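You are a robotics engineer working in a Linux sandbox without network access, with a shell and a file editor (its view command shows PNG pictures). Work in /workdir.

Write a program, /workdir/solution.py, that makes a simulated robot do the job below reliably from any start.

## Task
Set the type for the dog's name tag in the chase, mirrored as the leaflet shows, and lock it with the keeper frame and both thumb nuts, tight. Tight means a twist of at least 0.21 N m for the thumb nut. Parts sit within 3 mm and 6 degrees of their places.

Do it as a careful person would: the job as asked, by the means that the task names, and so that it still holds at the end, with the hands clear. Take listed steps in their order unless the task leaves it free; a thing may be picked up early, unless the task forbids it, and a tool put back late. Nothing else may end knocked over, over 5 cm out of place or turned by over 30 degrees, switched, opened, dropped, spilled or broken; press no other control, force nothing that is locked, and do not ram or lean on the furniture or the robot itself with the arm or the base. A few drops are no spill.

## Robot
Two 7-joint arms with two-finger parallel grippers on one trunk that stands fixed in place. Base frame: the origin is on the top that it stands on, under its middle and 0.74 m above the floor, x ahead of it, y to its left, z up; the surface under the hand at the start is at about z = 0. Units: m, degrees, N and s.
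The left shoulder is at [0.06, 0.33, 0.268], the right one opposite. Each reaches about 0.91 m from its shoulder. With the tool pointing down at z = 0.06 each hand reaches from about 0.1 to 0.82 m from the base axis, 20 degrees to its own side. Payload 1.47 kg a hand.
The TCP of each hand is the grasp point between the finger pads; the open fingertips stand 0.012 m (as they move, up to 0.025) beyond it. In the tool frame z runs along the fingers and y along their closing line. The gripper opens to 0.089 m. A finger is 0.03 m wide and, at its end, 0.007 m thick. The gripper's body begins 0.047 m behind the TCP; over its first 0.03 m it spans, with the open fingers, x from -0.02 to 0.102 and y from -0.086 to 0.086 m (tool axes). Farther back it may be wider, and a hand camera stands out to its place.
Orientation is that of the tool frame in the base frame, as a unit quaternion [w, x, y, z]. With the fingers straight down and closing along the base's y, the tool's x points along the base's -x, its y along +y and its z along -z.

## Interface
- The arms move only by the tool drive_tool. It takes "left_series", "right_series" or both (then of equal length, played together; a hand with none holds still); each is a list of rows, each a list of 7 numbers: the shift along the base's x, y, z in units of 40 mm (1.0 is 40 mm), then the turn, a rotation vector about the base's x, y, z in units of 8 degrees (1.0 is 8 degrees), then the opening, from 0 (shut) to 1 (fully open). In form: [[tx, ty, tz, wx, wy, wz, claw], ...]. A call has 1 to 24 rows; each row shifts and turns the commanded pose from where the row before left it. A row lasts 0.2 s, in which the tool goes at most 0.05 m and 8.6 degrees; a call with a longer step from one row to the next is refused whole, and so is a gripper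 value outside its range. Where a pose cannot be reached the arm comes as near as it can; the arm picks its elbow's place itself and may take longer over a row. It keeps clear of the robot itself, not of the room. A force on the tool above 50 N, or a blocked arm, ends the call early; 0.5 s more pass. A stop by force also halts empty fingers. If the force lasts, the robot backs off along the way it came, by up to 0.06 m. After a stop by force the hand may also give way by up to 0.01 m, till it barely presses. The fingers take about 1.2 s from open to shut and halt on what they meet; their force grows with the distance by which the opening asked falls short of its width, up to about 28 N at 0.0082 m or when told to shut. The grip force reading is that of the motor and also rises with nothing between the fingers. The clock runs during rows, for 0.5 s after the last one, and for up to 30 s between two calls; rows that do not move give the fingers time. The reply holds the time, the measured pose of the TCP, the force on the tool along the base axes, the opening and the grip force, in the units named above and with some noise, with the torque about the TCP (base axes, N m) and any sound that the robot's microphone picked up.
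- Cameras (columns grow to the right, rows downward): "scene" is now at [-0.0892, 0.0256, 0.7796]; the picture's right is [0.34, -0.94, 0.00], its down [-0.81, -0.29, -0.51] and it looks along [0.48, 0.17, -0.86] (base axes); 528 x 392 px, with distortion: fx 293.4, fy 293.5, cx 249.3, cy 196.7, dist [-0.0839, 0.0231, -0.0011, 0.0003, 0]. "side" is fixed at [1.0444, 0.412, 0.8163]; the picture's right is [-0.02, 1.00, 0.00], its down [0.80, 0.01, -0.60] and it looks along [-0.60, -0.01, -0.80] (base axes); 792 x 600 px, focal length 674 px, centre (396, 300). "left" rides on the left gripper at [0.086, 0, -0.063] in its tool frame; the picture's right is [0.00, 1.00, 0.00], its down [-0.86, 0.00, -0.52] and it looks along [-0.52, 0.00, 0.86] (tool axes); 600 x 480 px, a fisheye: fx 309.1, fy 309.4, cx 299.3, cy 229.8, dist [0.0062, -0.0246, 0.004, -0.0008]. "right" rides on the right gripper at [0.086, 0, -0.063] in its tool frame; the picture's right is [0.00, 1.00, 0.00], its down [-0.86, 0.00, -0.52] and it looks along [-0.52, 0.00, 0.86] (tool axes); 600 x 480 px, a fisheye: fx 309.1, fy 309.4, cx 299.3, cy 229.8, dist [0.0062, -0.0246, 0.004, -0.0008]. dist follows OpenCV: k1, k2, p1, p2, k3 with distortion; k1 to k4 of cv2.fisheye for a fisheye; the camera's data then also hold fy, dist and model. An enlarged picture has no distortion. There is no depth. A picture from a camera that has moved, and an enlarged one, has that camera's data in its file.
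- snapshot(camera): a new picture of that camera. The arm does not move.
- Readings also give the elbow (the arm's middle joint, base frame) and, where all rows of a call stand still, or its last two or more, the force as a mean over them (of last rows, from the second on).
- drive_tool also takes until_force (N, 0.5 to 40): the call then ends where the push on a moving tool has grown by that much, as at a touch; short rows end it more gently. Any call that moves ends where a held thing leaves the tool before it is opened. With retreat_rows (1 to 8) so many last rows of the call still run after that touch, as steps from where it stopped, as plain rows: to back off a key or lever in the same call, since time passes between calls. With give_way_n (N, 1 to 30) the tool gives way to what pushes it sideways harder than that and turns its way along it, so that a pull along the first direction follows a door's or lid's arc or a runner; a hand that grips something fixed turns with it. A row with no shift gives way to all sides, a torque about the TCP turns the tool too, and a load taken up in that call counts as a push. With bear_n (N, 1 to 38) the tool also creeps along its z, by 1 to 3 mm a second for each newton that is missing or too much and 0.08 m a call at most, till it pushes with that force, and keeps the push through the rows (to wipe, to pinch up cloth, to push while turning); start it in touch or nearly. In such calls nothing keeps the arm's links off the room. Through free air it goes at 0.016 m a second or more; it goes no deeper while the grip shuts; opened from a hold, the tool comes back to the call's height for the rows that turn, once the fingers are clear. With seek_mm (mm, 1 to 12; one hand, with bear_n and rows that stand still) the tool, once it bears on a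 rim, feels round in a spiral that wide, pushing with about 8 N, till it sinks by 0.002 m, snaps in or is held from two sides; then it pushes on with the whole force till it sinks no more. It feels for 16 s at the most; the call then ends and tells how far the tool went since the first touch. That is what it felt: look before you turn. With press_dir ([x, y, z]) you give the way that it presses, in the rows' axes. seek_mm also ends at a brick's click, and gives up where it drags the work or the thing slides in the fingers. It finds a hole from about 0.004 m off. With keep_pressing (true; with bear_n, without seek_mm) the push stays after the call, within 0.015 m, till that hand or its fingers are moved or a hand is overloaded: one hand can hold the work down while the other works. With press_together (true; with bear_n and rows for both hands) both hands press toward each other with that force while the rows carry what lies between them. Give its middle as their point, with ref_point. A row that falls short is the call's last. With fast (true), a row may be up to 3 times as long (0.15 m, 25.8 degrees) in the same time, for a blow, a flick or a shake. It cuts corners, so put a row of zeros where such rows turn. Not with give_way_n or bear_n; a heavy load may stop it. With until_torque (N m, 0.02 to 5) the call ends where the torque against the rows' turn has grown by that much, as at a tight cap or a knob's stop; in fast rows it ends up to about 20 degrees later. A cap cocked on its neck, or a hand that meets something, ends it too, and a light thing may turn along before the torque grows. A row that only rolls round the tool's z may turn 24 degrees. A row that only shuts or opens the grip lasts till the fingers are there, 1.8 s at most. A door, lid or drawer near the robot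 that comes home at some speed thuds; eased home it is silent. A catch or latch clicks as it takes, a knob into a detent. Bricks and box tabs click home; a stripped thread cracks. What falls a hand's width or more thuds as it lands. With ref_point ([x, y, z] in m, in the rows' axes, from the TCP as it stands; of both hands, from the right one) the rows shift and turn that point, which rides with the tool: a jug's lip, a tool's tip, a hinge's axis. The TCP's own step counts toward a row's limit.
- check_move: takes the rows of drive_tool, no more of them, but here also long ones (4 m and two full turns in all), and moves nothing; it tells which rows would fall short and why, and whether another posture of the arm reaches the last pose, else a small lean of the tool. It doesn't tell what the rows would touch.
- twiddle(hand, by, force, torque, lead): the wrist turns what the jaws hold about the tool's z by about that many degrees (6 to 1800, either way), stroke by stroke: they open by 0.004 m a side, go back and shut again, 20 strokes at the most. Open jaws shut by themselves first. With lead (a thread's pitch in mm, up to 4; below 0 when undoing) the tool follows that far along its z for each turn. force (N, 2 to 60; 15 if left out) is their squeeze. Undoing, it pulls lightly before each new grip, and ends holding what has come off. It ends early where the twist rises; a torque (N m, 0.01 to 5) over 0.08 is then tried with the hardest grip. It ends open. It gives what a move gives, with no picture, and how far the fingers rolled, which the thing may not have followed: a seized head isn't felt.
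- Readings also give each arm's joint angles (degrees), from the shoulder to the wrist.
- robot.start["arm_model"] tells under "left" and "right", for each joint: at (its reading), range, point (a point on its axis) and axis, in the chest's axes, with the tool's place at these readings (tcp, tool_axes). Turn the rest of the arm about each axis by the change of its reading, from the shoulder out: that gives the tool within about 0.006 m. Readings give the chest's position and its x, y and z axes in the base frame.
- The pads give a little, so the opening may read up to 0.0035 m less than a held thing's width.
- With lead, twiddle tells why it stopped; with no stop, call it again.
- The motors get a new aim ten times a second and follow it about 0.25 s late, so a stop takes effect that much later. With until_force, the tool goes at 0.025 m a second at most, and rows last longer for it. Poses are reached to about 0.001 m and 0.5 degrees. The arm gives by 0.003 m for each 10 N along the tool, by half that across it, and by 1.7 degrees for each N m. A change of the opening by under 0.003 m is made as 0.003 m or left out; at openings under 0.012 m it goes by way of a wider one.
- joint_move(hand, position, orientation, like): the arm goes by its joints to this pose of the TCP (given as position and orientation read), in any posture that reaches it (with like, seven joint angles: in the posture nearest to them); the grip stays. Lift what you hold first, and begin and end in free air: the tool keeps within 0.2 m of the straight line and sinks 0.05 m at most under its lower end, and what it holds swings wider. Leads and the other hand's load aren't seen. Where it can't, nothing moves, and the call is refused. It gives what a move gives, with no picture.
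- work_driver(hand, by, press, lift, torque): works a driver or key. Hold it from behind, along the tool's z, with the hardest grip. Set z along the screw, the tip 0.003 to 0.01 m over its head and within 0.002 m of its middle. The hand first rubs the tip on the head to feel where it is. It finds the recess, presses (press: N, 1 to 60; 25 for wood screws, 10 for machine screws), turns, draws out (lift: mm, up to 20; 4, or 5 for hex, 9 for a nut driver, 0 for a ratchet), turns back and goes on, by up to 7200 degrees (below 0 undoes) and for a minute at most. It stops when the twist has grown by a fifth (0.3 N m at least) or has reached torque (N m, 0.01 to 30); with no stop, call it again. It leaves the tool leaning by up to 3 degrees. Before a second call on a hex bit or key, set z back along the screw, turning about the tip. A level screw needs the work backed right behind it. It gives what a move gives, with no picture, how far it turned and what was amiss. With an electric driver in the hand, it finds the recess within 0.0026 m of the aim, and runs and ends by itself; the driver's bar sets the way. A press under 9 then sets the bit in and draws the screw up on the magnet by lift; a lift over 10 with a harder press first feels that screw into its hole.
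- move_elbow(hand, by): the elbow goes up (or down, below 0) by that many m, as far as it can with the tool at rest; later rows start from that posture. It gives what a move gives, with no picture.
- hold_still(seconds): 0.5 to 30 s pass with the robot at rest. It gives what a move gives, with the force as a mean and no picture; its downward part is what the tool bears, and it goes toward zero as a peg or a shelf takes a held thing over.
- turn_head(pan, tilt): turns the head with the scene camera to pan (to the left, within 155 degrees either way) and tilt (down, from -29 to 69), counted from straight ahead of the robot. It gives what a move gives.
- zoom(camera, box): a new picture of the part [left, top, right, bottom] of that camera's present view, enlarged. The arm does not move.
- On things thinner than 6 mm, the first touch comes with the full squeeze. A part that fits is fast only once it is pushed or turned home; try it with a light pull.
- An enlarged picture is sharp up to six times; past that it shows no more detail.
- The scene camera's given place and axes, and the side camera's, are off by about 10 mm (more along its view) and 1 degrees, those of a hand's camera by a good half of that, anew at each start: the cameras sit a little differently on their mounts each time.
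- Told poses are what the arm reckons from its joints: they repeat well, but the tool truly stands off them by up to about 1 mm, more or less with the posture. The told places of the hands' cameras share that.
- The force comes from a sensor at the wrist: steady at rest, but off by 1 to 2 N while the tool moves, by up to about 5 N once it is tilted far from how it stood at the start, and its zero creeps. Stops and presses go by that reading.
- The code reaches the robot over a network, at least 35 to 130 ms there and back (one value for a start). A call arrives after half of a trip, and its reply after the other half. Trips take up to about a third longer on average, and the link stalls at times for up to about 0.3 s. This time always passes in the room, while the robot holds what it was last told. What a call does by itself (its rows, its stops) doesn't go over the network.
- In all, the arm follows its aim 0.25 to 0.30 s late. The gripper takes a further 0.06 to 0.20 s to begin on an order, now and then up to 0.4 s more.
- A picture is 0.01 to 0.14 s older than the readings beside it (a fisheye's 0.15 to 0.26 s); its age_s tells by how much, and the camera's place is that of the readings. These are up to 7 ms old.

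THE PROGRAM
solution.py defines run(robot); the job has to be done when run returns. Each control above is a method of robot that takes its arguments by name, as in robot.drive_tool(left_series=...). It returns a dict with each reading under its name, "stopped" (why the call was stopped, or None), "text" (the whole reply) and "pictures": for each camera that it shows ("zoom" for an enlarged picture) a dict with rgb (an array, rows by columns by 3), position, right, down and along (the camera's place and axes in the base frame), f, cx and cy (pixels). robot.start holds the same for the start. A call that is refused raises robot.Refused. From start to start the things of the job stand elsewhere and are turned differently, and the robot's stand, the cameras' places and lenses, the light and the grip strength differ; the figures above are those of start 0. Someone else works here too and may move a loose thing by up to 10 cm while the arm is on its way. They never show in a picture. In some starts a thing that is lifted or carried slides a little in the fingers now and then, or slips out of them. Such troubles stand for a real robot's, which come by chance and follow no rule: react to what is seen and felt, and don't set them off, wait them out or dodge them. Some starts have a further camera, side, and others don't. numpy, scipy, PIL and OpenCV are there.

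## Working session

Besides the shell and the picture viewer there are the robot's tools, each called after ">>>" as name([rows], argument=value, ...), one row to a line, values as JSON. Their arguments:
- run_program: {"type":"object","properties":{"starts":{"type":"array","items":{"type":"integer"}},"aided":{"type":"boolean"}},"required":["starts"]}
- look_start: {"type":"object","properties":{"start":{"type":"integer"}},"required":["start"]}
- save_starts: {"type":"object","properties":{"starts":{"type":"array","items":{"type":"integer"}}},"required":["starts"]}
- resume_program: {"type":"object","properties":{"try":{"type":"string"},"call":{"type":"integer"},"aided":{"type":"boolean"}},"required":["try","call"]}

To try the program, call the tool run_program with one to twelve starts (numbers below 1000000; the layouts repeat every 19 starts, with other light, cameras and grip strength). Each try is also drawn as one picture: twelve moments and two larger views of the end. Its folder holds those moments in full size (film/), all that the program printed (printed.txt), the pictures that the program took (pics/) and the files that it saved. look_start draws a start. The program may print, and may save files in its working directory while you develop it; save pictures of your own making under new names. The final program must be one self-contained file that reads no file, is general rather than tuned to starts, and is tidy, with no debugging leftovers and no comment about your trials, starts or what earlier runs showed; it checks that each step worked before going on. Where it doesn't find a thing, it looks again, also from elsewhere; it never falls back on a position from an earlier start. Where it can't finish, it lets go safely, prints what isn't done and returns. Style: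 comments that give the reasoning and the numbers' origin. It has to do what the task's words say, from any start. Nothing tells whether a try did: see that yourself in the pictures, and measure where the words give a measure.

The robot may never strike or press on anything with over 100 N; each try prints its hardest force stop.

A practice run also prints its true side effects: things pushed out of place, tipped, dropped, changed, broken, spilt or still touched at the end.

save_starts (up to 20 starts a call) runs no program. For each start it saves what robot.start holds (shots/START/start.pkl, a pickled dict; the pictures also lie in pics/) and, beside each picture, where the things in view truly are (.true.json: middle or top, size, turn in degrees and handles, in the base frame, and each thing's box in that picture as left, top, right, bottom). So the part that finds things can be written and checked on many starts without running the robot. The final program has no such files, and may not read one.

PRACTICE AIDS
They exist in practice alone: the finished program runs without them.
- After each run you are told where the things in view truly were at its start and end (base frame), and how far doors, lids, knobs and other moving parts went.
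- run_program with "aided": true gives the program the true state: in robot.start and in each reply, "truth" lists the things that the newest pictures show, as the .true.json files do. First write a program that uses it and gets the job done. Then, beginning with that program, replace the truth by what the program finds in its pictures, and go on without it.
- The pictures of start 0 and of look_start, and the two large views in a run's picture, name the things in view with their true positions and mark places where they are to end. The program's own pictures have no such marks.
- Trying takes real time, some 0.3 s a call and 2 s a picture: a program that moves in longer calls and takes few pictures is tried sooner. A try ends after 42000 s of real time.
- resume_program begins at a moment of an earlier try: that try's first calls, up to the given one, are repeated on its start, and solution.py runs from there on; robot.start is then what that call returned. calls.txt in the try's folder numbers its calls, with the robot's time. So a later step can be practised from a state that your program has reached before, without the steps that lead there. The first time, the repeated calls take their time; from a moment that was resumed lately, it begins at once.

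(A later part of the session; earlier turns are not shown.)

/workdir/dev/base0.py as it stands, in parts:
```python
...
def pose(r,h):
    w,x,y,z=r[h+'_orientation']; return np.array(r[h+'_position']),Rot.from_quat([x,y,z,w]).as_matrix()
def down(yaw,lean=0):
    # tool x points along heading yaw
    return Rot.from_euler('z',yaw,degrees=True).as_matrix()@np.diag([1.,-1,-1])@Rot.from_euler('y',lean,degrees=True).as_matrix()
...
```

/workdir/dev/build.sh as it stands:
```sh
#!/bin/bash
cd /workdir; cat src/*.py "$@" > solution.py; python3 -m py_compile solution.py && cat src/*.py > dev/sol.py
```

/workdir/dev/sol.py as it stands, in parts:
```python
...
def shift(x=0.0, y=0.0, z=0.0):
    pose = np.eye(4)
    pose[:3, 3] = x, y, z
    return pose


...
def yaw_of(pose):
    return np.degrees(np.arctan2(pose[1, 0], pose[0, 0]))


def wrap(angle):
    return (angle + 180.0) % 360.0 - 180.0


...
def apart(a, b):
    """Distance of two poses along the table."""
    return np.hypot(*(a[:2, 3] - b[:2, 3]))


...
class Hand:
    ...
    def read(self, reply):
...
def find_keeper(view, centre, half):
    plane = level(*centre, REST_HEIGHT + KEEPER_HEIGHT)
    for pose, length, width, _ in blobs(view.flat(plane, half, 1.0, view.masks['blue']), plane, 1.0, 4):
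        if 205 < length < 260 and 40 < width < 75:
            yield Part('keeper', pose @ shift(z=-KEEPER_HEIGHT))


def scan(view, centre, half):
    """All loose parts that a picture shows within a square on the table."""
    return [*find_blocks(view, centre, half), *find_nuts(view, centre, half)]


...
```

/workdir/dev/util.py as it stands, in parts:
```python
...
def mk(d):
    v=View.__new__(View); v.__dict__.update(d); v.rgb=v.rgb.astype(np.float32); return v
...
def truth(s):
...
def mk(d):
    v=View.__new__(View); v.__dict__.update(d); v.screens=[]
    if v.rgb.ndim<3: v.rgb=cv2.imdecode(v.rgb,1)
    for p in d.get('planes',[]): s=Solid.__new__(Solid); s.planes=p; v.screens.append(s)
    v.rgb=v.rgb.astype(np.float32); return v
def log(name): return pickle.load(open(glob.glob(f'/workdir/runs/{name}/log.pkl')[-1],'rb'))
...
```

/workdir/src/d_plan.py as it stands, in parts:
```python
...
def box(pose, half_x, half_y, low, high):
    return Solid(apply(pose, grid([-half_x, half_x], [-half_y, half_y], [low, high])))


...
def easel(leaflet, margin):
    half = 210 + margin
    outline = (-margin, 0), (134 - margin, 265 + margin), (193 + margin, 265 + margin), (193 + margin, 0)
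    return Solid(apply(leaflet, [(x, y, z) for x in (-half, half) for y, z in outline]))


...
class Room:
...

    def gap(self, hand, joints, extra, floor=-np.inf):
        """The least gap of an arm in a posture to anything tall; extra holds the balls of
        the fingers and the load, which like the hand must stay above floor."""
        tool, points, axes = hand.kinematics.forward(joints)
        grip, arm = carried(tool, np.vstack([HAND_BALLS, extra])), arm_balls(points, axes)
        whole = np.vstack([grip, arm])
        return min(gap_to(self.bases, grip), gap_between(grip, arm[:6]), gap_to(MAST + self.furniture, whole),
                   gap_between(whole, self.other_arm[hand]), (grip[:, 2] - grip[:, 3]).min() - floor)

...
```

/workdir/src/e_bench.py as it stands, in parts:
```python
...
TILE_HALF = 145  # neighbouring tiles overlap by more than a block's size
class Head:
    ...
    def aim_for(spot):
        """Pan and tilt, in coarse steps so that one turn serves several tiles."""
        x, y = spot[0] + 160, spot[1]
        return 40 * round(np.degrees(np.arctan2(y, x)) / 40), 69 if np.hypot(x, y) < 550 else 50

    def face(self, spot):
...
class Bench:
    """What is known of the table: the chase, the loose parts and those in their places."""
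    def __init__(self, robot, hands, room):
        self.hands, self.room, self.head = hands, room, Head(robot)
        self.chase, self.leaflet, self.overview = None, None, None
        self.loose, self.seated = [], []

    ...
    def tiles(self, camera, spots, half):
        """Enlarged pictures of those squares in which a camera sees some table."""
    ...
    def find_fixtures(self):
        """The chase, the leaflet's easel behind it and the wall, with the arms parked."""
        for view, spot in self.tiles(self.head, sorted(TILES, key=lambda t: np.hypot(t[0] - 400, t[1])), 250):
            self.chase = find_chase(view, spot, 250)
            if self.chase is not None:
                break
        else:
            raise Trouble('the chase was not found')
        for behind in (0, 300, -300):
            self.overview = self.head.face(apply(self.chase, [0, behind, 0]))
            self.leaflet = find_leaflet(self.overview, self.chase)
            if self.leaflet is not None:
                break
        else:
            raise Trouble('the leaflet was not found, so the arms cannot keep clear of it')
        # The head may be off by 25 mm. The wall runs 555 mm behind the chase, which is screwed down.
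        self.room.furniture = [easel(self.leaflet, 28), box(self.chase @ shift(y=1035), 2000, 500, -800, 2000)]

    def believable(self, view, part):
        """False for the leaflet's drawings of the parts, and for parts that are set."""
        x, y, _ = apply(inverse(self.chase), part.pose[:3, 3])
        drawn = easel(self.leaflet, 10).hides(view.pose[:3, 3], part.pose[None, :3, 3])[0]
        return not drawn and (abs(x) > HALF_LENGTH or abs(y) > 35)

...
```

>>> run_program(starts=[14])

```text
start 14: the program ran to its end; ended at 9 s after 6 calls; force stops 0; side effects: none; picture: runs/013_start14/film.png
truly, at the start (base frame, m): paw block middle [0.629, 0.009, 0.018], turned 146.0 degrees; letter m block middle [0.287, -0.213, 0.018], turned -44.0 degrees; letter a block middle [0.341, -0.154, 0.018], turned 176.0 degrees; letter p block middle [0.459, 0.01, 0.018], turned -25.0 degrees; letter l block middle [0.522, -0.119, 0.018], turned -11.0 degrees; letter e block middle [0.413, -0.081, 0.018], turned -167.0 degrees; bone block middle [0.494, 0.133, 0.018], turned 3.0 degrees; keeper frame middle [0.82, 0.032, 0.016], turned 6.0 degrees; thumb nut middle [0.545, 0.021, 0.007], turned -156.0 degrees; thumb nut middle [0.892, -0.189, 0.007], turned 109.0 degrees; leather name tag middle [0.26, 0.192, 0.002], turned 6.0 degrees; letter t block middle [0.313, 0.027, 0.018], turned 2.0 degrees; leaflet middle [0.756, 0.246, 0.133], turned -8.0 degrees
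truly, at the end (base frame, m): paw block middle [0.629, 0.009, 0.018], turned 146.0 degrees; letter m block middle [0.287, -0.213, 0.018], turned -44.0 degrees; letter a block middle [0.341, -0.154, 0.018], turned 176.0 degrees; letter p block middle [0.459, 0.01, 0.018], turned -25.0 degrees; letter l block middle [0.522, -0.119, 0.018], turned -11.0 degrees; letter e block middle [0.413, -0.081, 0.018], turned -167.0 degrees; bone block middle [0.494, 0.133, 0.018], turned 3.0 degrees; keeper frame middle [0.82, 0.032, 0.016], turned 6.0 degrees; thumb nut middle [0.545, 0.021, 0.007], turned -156.0 degrees; thumb nut middle [0.892, -0.189, 0.007], turned 109.0 degrees; leather name tag middle [0.26, 0.192, 0.002], turned 6.0 degrees; letter t block middle [0.313, 0.027, 0.018], turned 2.0 degrees; leaflet middle [0.756, 0.246, 0.133], turned -8.0 degrees
[-0.1, 68.8] None
[-0.1, 50.0] None
[40.0, 68.8] None
[40.0, 50.0] None
[-40.0, 68.7] None
[-40.0, 49.9] None
```

```bash
cd /workdir && python3 - <<'EOF'
p='src/e_bench.py'; s=open(p).read()
s=s.replace('''        """Pan and tilt, in coarse steps so that one turn serves several tiles."""
        x, y = spot[0] + 160, spot[1]
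        return 40 * round(np.degrees(np.arctan2(y, x)) / 40), 69 if np.hypot(x, y) < 550 else 50
''','''        """Pan and tilt, in coarse steps so that one turn serves several tiles. The robot
        may stand with its back to a wall, so the head turns by 35 degrees at most."""
        x, y = spot[0] + 160, spot[1]
        return 35 * int(np.clip(round(np.degrees(np.arctan2(y, x)) / 35), -1, 1)), 69 if np.hypot(x, y) < 550 else 50
''')
s=s.replace('''        # The head may be off by 25 mm. The wall runs 555 mm behind the chase, which is screwed down.
        self.room.furniture = [easel(self.leaflet, 28), box(self.chase @ shift(y=1035), 2000, 500, -800, 2000)]
''','''        self.room.furnish(self.chase, self.leaflet)
''')
open(p,'w').write(s)
p='src/d_plan.py'; s=open(p).read()
s=s.replace('''    def gap(self, hand''','''    def furnish(self, chase, leaflet):
        """The chase is screwed down 555 mm from the wall behind it and 815 mm from the one
        on its left. The easel gets a margin, as only the head has seen it."""
        self.furniture = [easel(leaflet, 28), box(chase @ shift(y=545 + 500), 2000, 500, -800, 2000),
                          box(chase @ shift(x=-805 - 500), 500, 2000, -800, 2000)]

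    def gap(self, hand''',1)
open(p,'w').write(s)
EOF
dev/build.sh; cd dev; cat > t.py <<'EOF'
from util import *
import time
for s in map(int,sys.argv[1:]):
    L=log(f'010_start{s}'); tr=truth(s); chase,leaf=L[0][2]
    b=Bench.__new__(Bench); b.chase=chase; b.leaflet=leaf
    out={}; t=time.time()
    for n,d,e in L:
        v=mk(d)
        parts=find_keeper(v,(400,0),650) if n.startswith(('whole','over')) else scan(v,e,TILE_HALF)
        for p in parts:
            c=[(apart(p.pose,T),T) for m,T in tr if m==p.name]; dd,T=min(c,key=lambda a:a[0]) if c else (999,p.pose)
            dy=wrap(yaw_of(p.pose)-yaw_of(T)); dy=(dy+90)%180-90 if p.name in('bone','keeper') else 0 if p.name=='nut' else dy
            ok=b.believable(v,p)
            out.setdefault(n.replace('whole','').replace('overview','head'),[]).append(f'{p.name} {p.score:.2f} {dd:.0f}mm {dy:.0f}'+('' if ok else ' (rej)')+(' FALSE@%.0f,%.0f'%tuple(p.pose[:2,3]) if dd>50 else ''))
    print('==',s,time.time()-t,len(L))
    for k in out: print('  ',k,'; '.join(sorted(out[k])))
EOF
python3 t.py 0 1 2 14 5
```

```text
== 0 11.405601501464844 54
   head A 0.87 33mm 4; E 0.73 31mm 17; E 0.89 31mm -1; E 0.92 25mm -1; L 0.67 288mm 32 FALSE@516,389; L 0.68 492mm -94 FALSE@569,589; L 0.69 492mm -94 FALSE@569,589; L 0.69 505mm -118 FALSE@782,443; L 0.87 398mm -70 FALSE@656,424; L 0.94 29mm 2; L 0.95 25mm 2; M 0.77 36mm -6; P 0.63 281mm -76 FALSE@536,345; P 0.85 36mm 2; P 0.88 36mm 2; bone 0.74 464mm 10 FALSE@273,-38; bone 0.75 473mm 10 FALSE@260,-41; bone 0.77 535mm 10 FALSE@223,-92; bone 0.95 24mm -2; bone 0.95 30mm -2; keeper 1.00 29mm 1; nut 0.72 243mm 0 FALSE@19,303; nut 0.73 230mm 0 FALSE@90,303; nut 0.74 232mm 0 FALSE@73,304; nut 0.96 24mm 0; nut 0.97 21mm 0; nut 0.97 31mm 0; nut 0.99 26mm 0; paw 0.65 29mm 58; paw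 0.90 36mm 4
   left A 0.91 3mm -2; A 0.92 3mm -2; E 0.96 3mm -1; L 0.94 3mm 2; L 0.94 3mm 2; P 0.80 3mm -4; P 0.89 3mm 2; T 0.91 3mm 1; bone 0.71 553mm 10 FALSE@203,-100; bone 0.72 481mm 10 FALSE@259,-51; bone 0.74 460mm 10 FALSE@276,-36; bone 0.74 544mm 10 FALSE@210,-94; bone 0.96 2mm -2; bone 0.97 3mm -2; keeper 1.00 5mm 0; nut 0.73 402mm 0 FALSE@119,-329; nut 0.74 217mm 0 FALSE@37,281; nut 0.77 354mm 0 FALSE@91,-281; nut 0.78 303mm 0 FALSE@91,376; nut 0.80 359mm 0 FALSE@37,-281; nut 0.80 360mm 0 FALSE@37,-281; nut 0.81 208mm 0 FALSE@91,281; nut 0.81 303mm 0 FALSE@91,376; nut 0.84 256mm 0 FALSE@119,329; nut 0.94 3mm 0; nut 0.97 3mm 0
   right A 0.71 0mm 4; L 0.68 229mm 92 FALSE@495,333; L 0.92 1mm 2; L 0.94 1mm 2; bone 0.91 0mm 4; keeper 1.00 3mm 0; nut 0.76 361mm 0 FALSE@35,-283; nut 0.76 450mm 0 FALSE@89,-377; nut 0.78 362mm 0 FALSE@35,-283; nut 0.80 216mm 0 FALSE@35,279; nut 0.81 216mm 0 FALSE@35,279; nut 0.81 356mm 0 FALSE@89,-283; nut 0.84 206mm 0 FALSE@89,279; nut 0.96 0mm 0; nut 0.97 1mm 0
== 1 11.789701461791992 55
   head A 0.96 18mm -3; E 0.98 19mm 0; L 0.67 21mm 90; L 0.97 18mm 0; M 0.93 19mm 3; P 0.97 20mm -1; T 0.95 18mm 1; T 0.97 18mm 1; bone 0.69 368mm -65 FALSE@515,-345; bone 0.70 372mm -65 FALSE@518,-347; bone 0.71 298mm -65 FALSE@453,-297; bone 0.71 364mm -65 FALSE@508,-355; bone 0.71 364mm -65 FALSE@511,-341; bone 0.72 366mm -65 FALSE@513,-343; bone 0.98 18mm 1; keeper 1.00 26mm -1; nut 0.76 483mm 0 FALSE@29,261; nut 0.96 24mm 0; nut 0.98 18mm 0; nut 0.98 19mm 0; nut 0.99 22mm 0; nut 0.99 24mm 0; paw 0.95 19mm -3; paw 0.95 24mm -3
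   left A 0.94 2mm 3; E 0.95 3mm 0; E 0.95 3mm 0; L 0.62 496mm 78 FALSE@571,-379; L 0.63 497mm 72 FALSE@571,-379; L 0.70 331mm -72 FALSE@-70,68; L 0.91 2mm 0; M 0.91 3mm 3; M 0.93 3mm 3; T 0.93 3mm 1; bone 0.62 377mm -65 FALSE@528,-327; bone 0.62 382mm -65 FALSE@532,-329; bone 0.64 345mm -65 FALSE@499,-305; bone 0.92 2mm -5; nut 0.73 468mm 0 FALSE@85,281; nut 0.74 278mm 0 FALSE@87,-282; nut 0.77 497mm 0 FALSE@114,328; nut 0.80 286mm 0 FALSE@115,-329; nut 0.82 467mm 0 FALSE@87,281; nut 0.95 1mm 0; nut 0.95 2mm 0; nut 0.96 2mm 0; nut 0.97 2mm 0; nut 0.97 2mm 0; paw 0.94 1mm 3
   right A 0.95 5mm -3; E 0.92 6mm 0; E 0.92 6mm 0; L 0.98 6mm 0; M 0.93 6mm 3; M 0.94 6mm 3; P 0.92 7mm -1; T 0.95 6mm 1; bone 0.67 416mm -65 FALSE@557,-370; bone 0.68 412mm -65 FALSE@554,-367; bone 0.69 339mm -65 FALSE@491,-320; bone 0.70 373mm -65 FALSE@520,-342; bone 0.70 380mm -65 FALSE@527,-347; bone 0.70 408mm -65 FALSE@551,-366; bone 0.99 6mm 1; keeper 1.00 5mm -0; nut 0.72 290mm 0 FALSE@112,-331; nut 0.73 282mm 0 FALSE@84,-284; nut 0.73 344mm 0 FALSE@84,-379; nut 0.73 344mm 0 FALSE@84,-379; nut 0.79 328mm 0 FALSE@29,-283; nut 0.97 4mm 0; nut 0.98 4mm 0; nut 0.98 4mm 0; nut 0.98 4mm 0; nut 0.99 4mm 0; paw 0.96 5mm -3
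== 2 8.921752691268921 53
   head A 0.87 3mm -1; A 0.90 2mm -1; E 0.92 8mm 1; E 0.93 4mm 1; E 0.94 4mm 1; L 0.63 368mm -118 FALSE@298,69; L 0.64 357mm 56 FALSE@297,91; L 0.91 8mm 2; M 0.86 3mm -2; M 0.89 3mm -2; P 0.93 10mm 1; P 0.95 8mm 1; T 0.88 7mm 1; T 0.89 13mm 1; bone 0.75 225mm 49 FALSE@122,-68; bone 0.76 154mm 49 FALSE@165,-7; bone 0.97 5mm 1; keeper 1.00 15mm 1; nut 0.96 3mm 0; nut 0.96 8mm 0; paw 0.67 6mm -56
   left A 0.96 6mm -1; A 0.96 6mm -1; E 0.97 8mm 1; L 0.61 860mm -94 FALSE@70,-400; M 0.97 6mm -2; M 0.98 6mm -2; P 0.97 6mm 1; T 0.97 7mm 1; bone 0.69 125mm 49 FALSE@185,14; bone 0.98 6mm 1; bone 0.98 7mm 1; bone 0.99 7mm 1; bone 0.99 7mm 1; keeper 1.00 6mm 0; nut 0.73 124mm 0 FALSE@81,379; nut 0.73 586mm 0 FALSE@25,-279; nut 0.76 141mm 0 FALSE@26,285; nut 0.77 124mm 0 FALSE@81,380; nut 0.77 575mm 0 FALSE@81,-278; nut 0.77 575mm 0 FALSE@81,-278; nut 0.80 86mm 0 FALSE@81,285; nut 0.80 86mm 0 FALSE@81,285; nut 0.81 71mm 0 FALSE@109,332; nut 0.98 6mm 0; nut 0.99 8mm 0; paw 0.97 7mm -2
   right E 0.89 6mm 1; E 0.91 6mm 1; L 0.67 352mm -112 FALSE@272,393; L 0.69 276mm -166 FALSE@518,537; L 0.70 352mm -118 FALSE@272,394; M 0.85 6mm 4; M 0.85 6mm 4; P 0.93 5mm 1; P 0.97 5mm 1; bone 0.96 5mm 1; bone 0.98 5mm 1; keeper 1.00 5mm -0; nut 0.75 670mm 0 FALSE@81,-379; nut 0.75 671mm 0 FALSE@81,-380; nut 0.79 580mm 0 FALSE@81,-284; nut 0.79 580mm 0 FALSE@82,-284; nut 0.80 139mm 0 FALSE@29,279; nut 0.82 66mm 0 FALSE@111,326; nut 0.83 84mm 0 FALSE@83,279; nut 0.86 84mm 0 FALSE@83,279; nut 0.96 6mm 0; nut 0.98 6mm 0
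== 14 12.310510635375977 50
   head A 0.94 33mm -2; E 0.92 35mm -1; E 0.93 31mm -1; L 0.60 705mm -151 FALSE@-150,95; L 0.61 714mm -145 FALSE@-132,168; L 0.63 422mm 107 FALSE@912,44; L 0.68 235mm 131 FALSE@528,116; L 0.68 253mm 131 FALSE@523,134; L 0.91 38mm -1; L 0.92 34mm -1; L 0.92 35mm -1; L 0.93 34mm -1; M 0.91 28mm 2; M 0.94 32mm -4; P 0.95 34mm 1; T 0.94 31mm -2; bone 0.69 345mm 3 FALSE@817,12; bone 0.69 386mm 3 FALSE@862,16; bone 0.69 406mm 3 FALSE@883,18; bone 0.71 343mm 3 FALSE@815,12; bone 0.96 36mm -3; bone 0.96 37mm -3; keeper 1.00 39mm -0; nut 0.74 555mm 0 FALSE@59,288; nut 0.75 553mm 0 FALSE@97,-304; nut 0.76 563mm 0 FALSE@55,297; nut 0.76 602mm 0 FALSE@42,-310; nut 0.98 51mm 0 FALSE@935,-215; nut 0.99 37mm 0; paw 0.95 38mm -2
   left A 0.91 7mm -2; A 0.94 6mm -2; E 0.92 7mm -1; L 0.74 7mm -13; M 0.94 6mm 2; M 0.95 6mm 2; P 0.98 7mm 1; T 0.95 6mm -2; T 0.95 7mm -2; bone 0.97 6mm -3; nut 0.76 595mm 0 FALSE@29,-277; nut 0.77 532mm 0 FALSE@83,286; nut 0.77 532mm 0 FALSE@83,286; nut 0.80 535mm 0 FALSE@111,333; nut 0.89 553mm 0 FALSE@112,-323; nut 0.98 7mm 0
   right E 0.94 7mm -1; L 0.96 7mm -1; L 0.97 7mm -1; M 0.95 8mm 2; M 0.96 8mm 2; P 0.96 8mm 1; T 0.97 7mm -2; T 0.97 8mm -2; bone 0.97 6mm -3; nut 0.82 560mm 0 FALSE@108,-329
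== 5 8.918309688568115 55
   head A 0.92 225mm -175 FALSE@161,223; A 0.97 12mm -1; E 0.85 442mm -171 FALSE@195,196; E 0.94 12mm 3; E 0.95 13mm -3; L 0.92 13mm -2; M 0.93 13mm -3; M 0.93 14mm -3; P 0.99 12mm 0; T 0.98 999mm 0 FALSE@97,70; bone 0.67 749mm -85 FALSE@523,-418; bone 0.68 752mm -85 FALSE@525,-420; bone 0.69 662mm -85 FALSE@453,-364; bone 0.72 701mm -85 FALSE@484,-388; bone 0.99 11mm -1; bone 0.99 11mm -1; keeper 1.00 23mm -1; nut 0.76 282mm 0 FALSE@19,-281; nut 0.76 599mm 0 FALSE@42,275; nut 0.97 14mm 0; nut 0.97 14mm 0; nut 0.97 14mm 0; nut 0.97 14mm 0; nut 0.97 15mm 0; paw 0.96 12mm -1; paw 0.98 14mm -1
   left A 0.60 443mm 95 FALSE@470,-305; A 0.96 5mm -1; E 0.94 6mm 3; E 0.96 5mm 3; L 0.61 330mm 106 FALSE@486,-344; L 0.61 363mm 106 FALSE@514,-365; L 0.63 3mm -14; L 0.64 437mm 178 FALSE@566,-428; M 0.89 5mm 3; M 0.94 4mm 3; M 0.94 4mm 3; M 0.95 4mm 3; P 0.96 4mm 0; T 0.94 999mm 0 FALSE@94,78; bone 0.95 5mm 5; bone 0.97 6mm -1; bone 0.98 5mm -1; nut 0.73 658mm 0 FALSE@84,375; nut 0.76 603mm 0 FALSE@111,327; nut 0.78 217mm 0 FALSE@85,-283; nut 0.80 181mm 0 FALSE@113,-331; nut 0.80 271mm 0 FALSE@30,-283; nut 0.82 578mm 0 FALSE@84,280; nut 0.83 578mm 0 FALSE@84,280; nut 0.95 5mm 0; nut 0.96 3mm 0; nut 0.96 5mm 0; nut 0.97 5mm 0; nut 0.97 5mm 0; paw 0.96 4mm -1; paw 0.96 4mm -1
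   right A 0.95 4mm -1; E 0.93 4mm -3; E 0.94 4mm -3; L 0.68 396mm 22 FALSE@22,137; L 0.68 397mm 22 FALSE@22,137; L 0.68 397mm 22 FALSE@22,137; L 0.96 4mm -2; M 0.89 4mm 3; M 0.89 4mm 3; M 0.95 4mm 3; M 0.97 4mm -3; P 0.92 3mm 0; T 0.94 999mm 0 FALSE@95,80; bone 0.66 714mm -85 FALSE@509,-383; bone 0.66 773mm -85 FALSE@557,-419; bone 0.68 719mm -85 FALSE@513,-386; bone 0.68 729mm -85 FALSE@522,-392; bone 0.69 760mm -85 FALSE@547,-411; bone 0.69 761mm -85 FALSE@548,-412; keeper 1.00 3mm -1; nut 0.72 217mm 0 FALSE@85,-283; nut 0.73 180mm 0 FALSE@113,-331; nut 0.76 217mm 0 FALSE@85,-284; nut 0.96 4mm 0; nut 0.97 3mm 0; nut 0.98 4mm 0; nut 0.98 4mm 0; nut 0.99 4mm 0; paw 0.96 3mm -1 (rej); paw 0.97 3mm -1 (rej)
```

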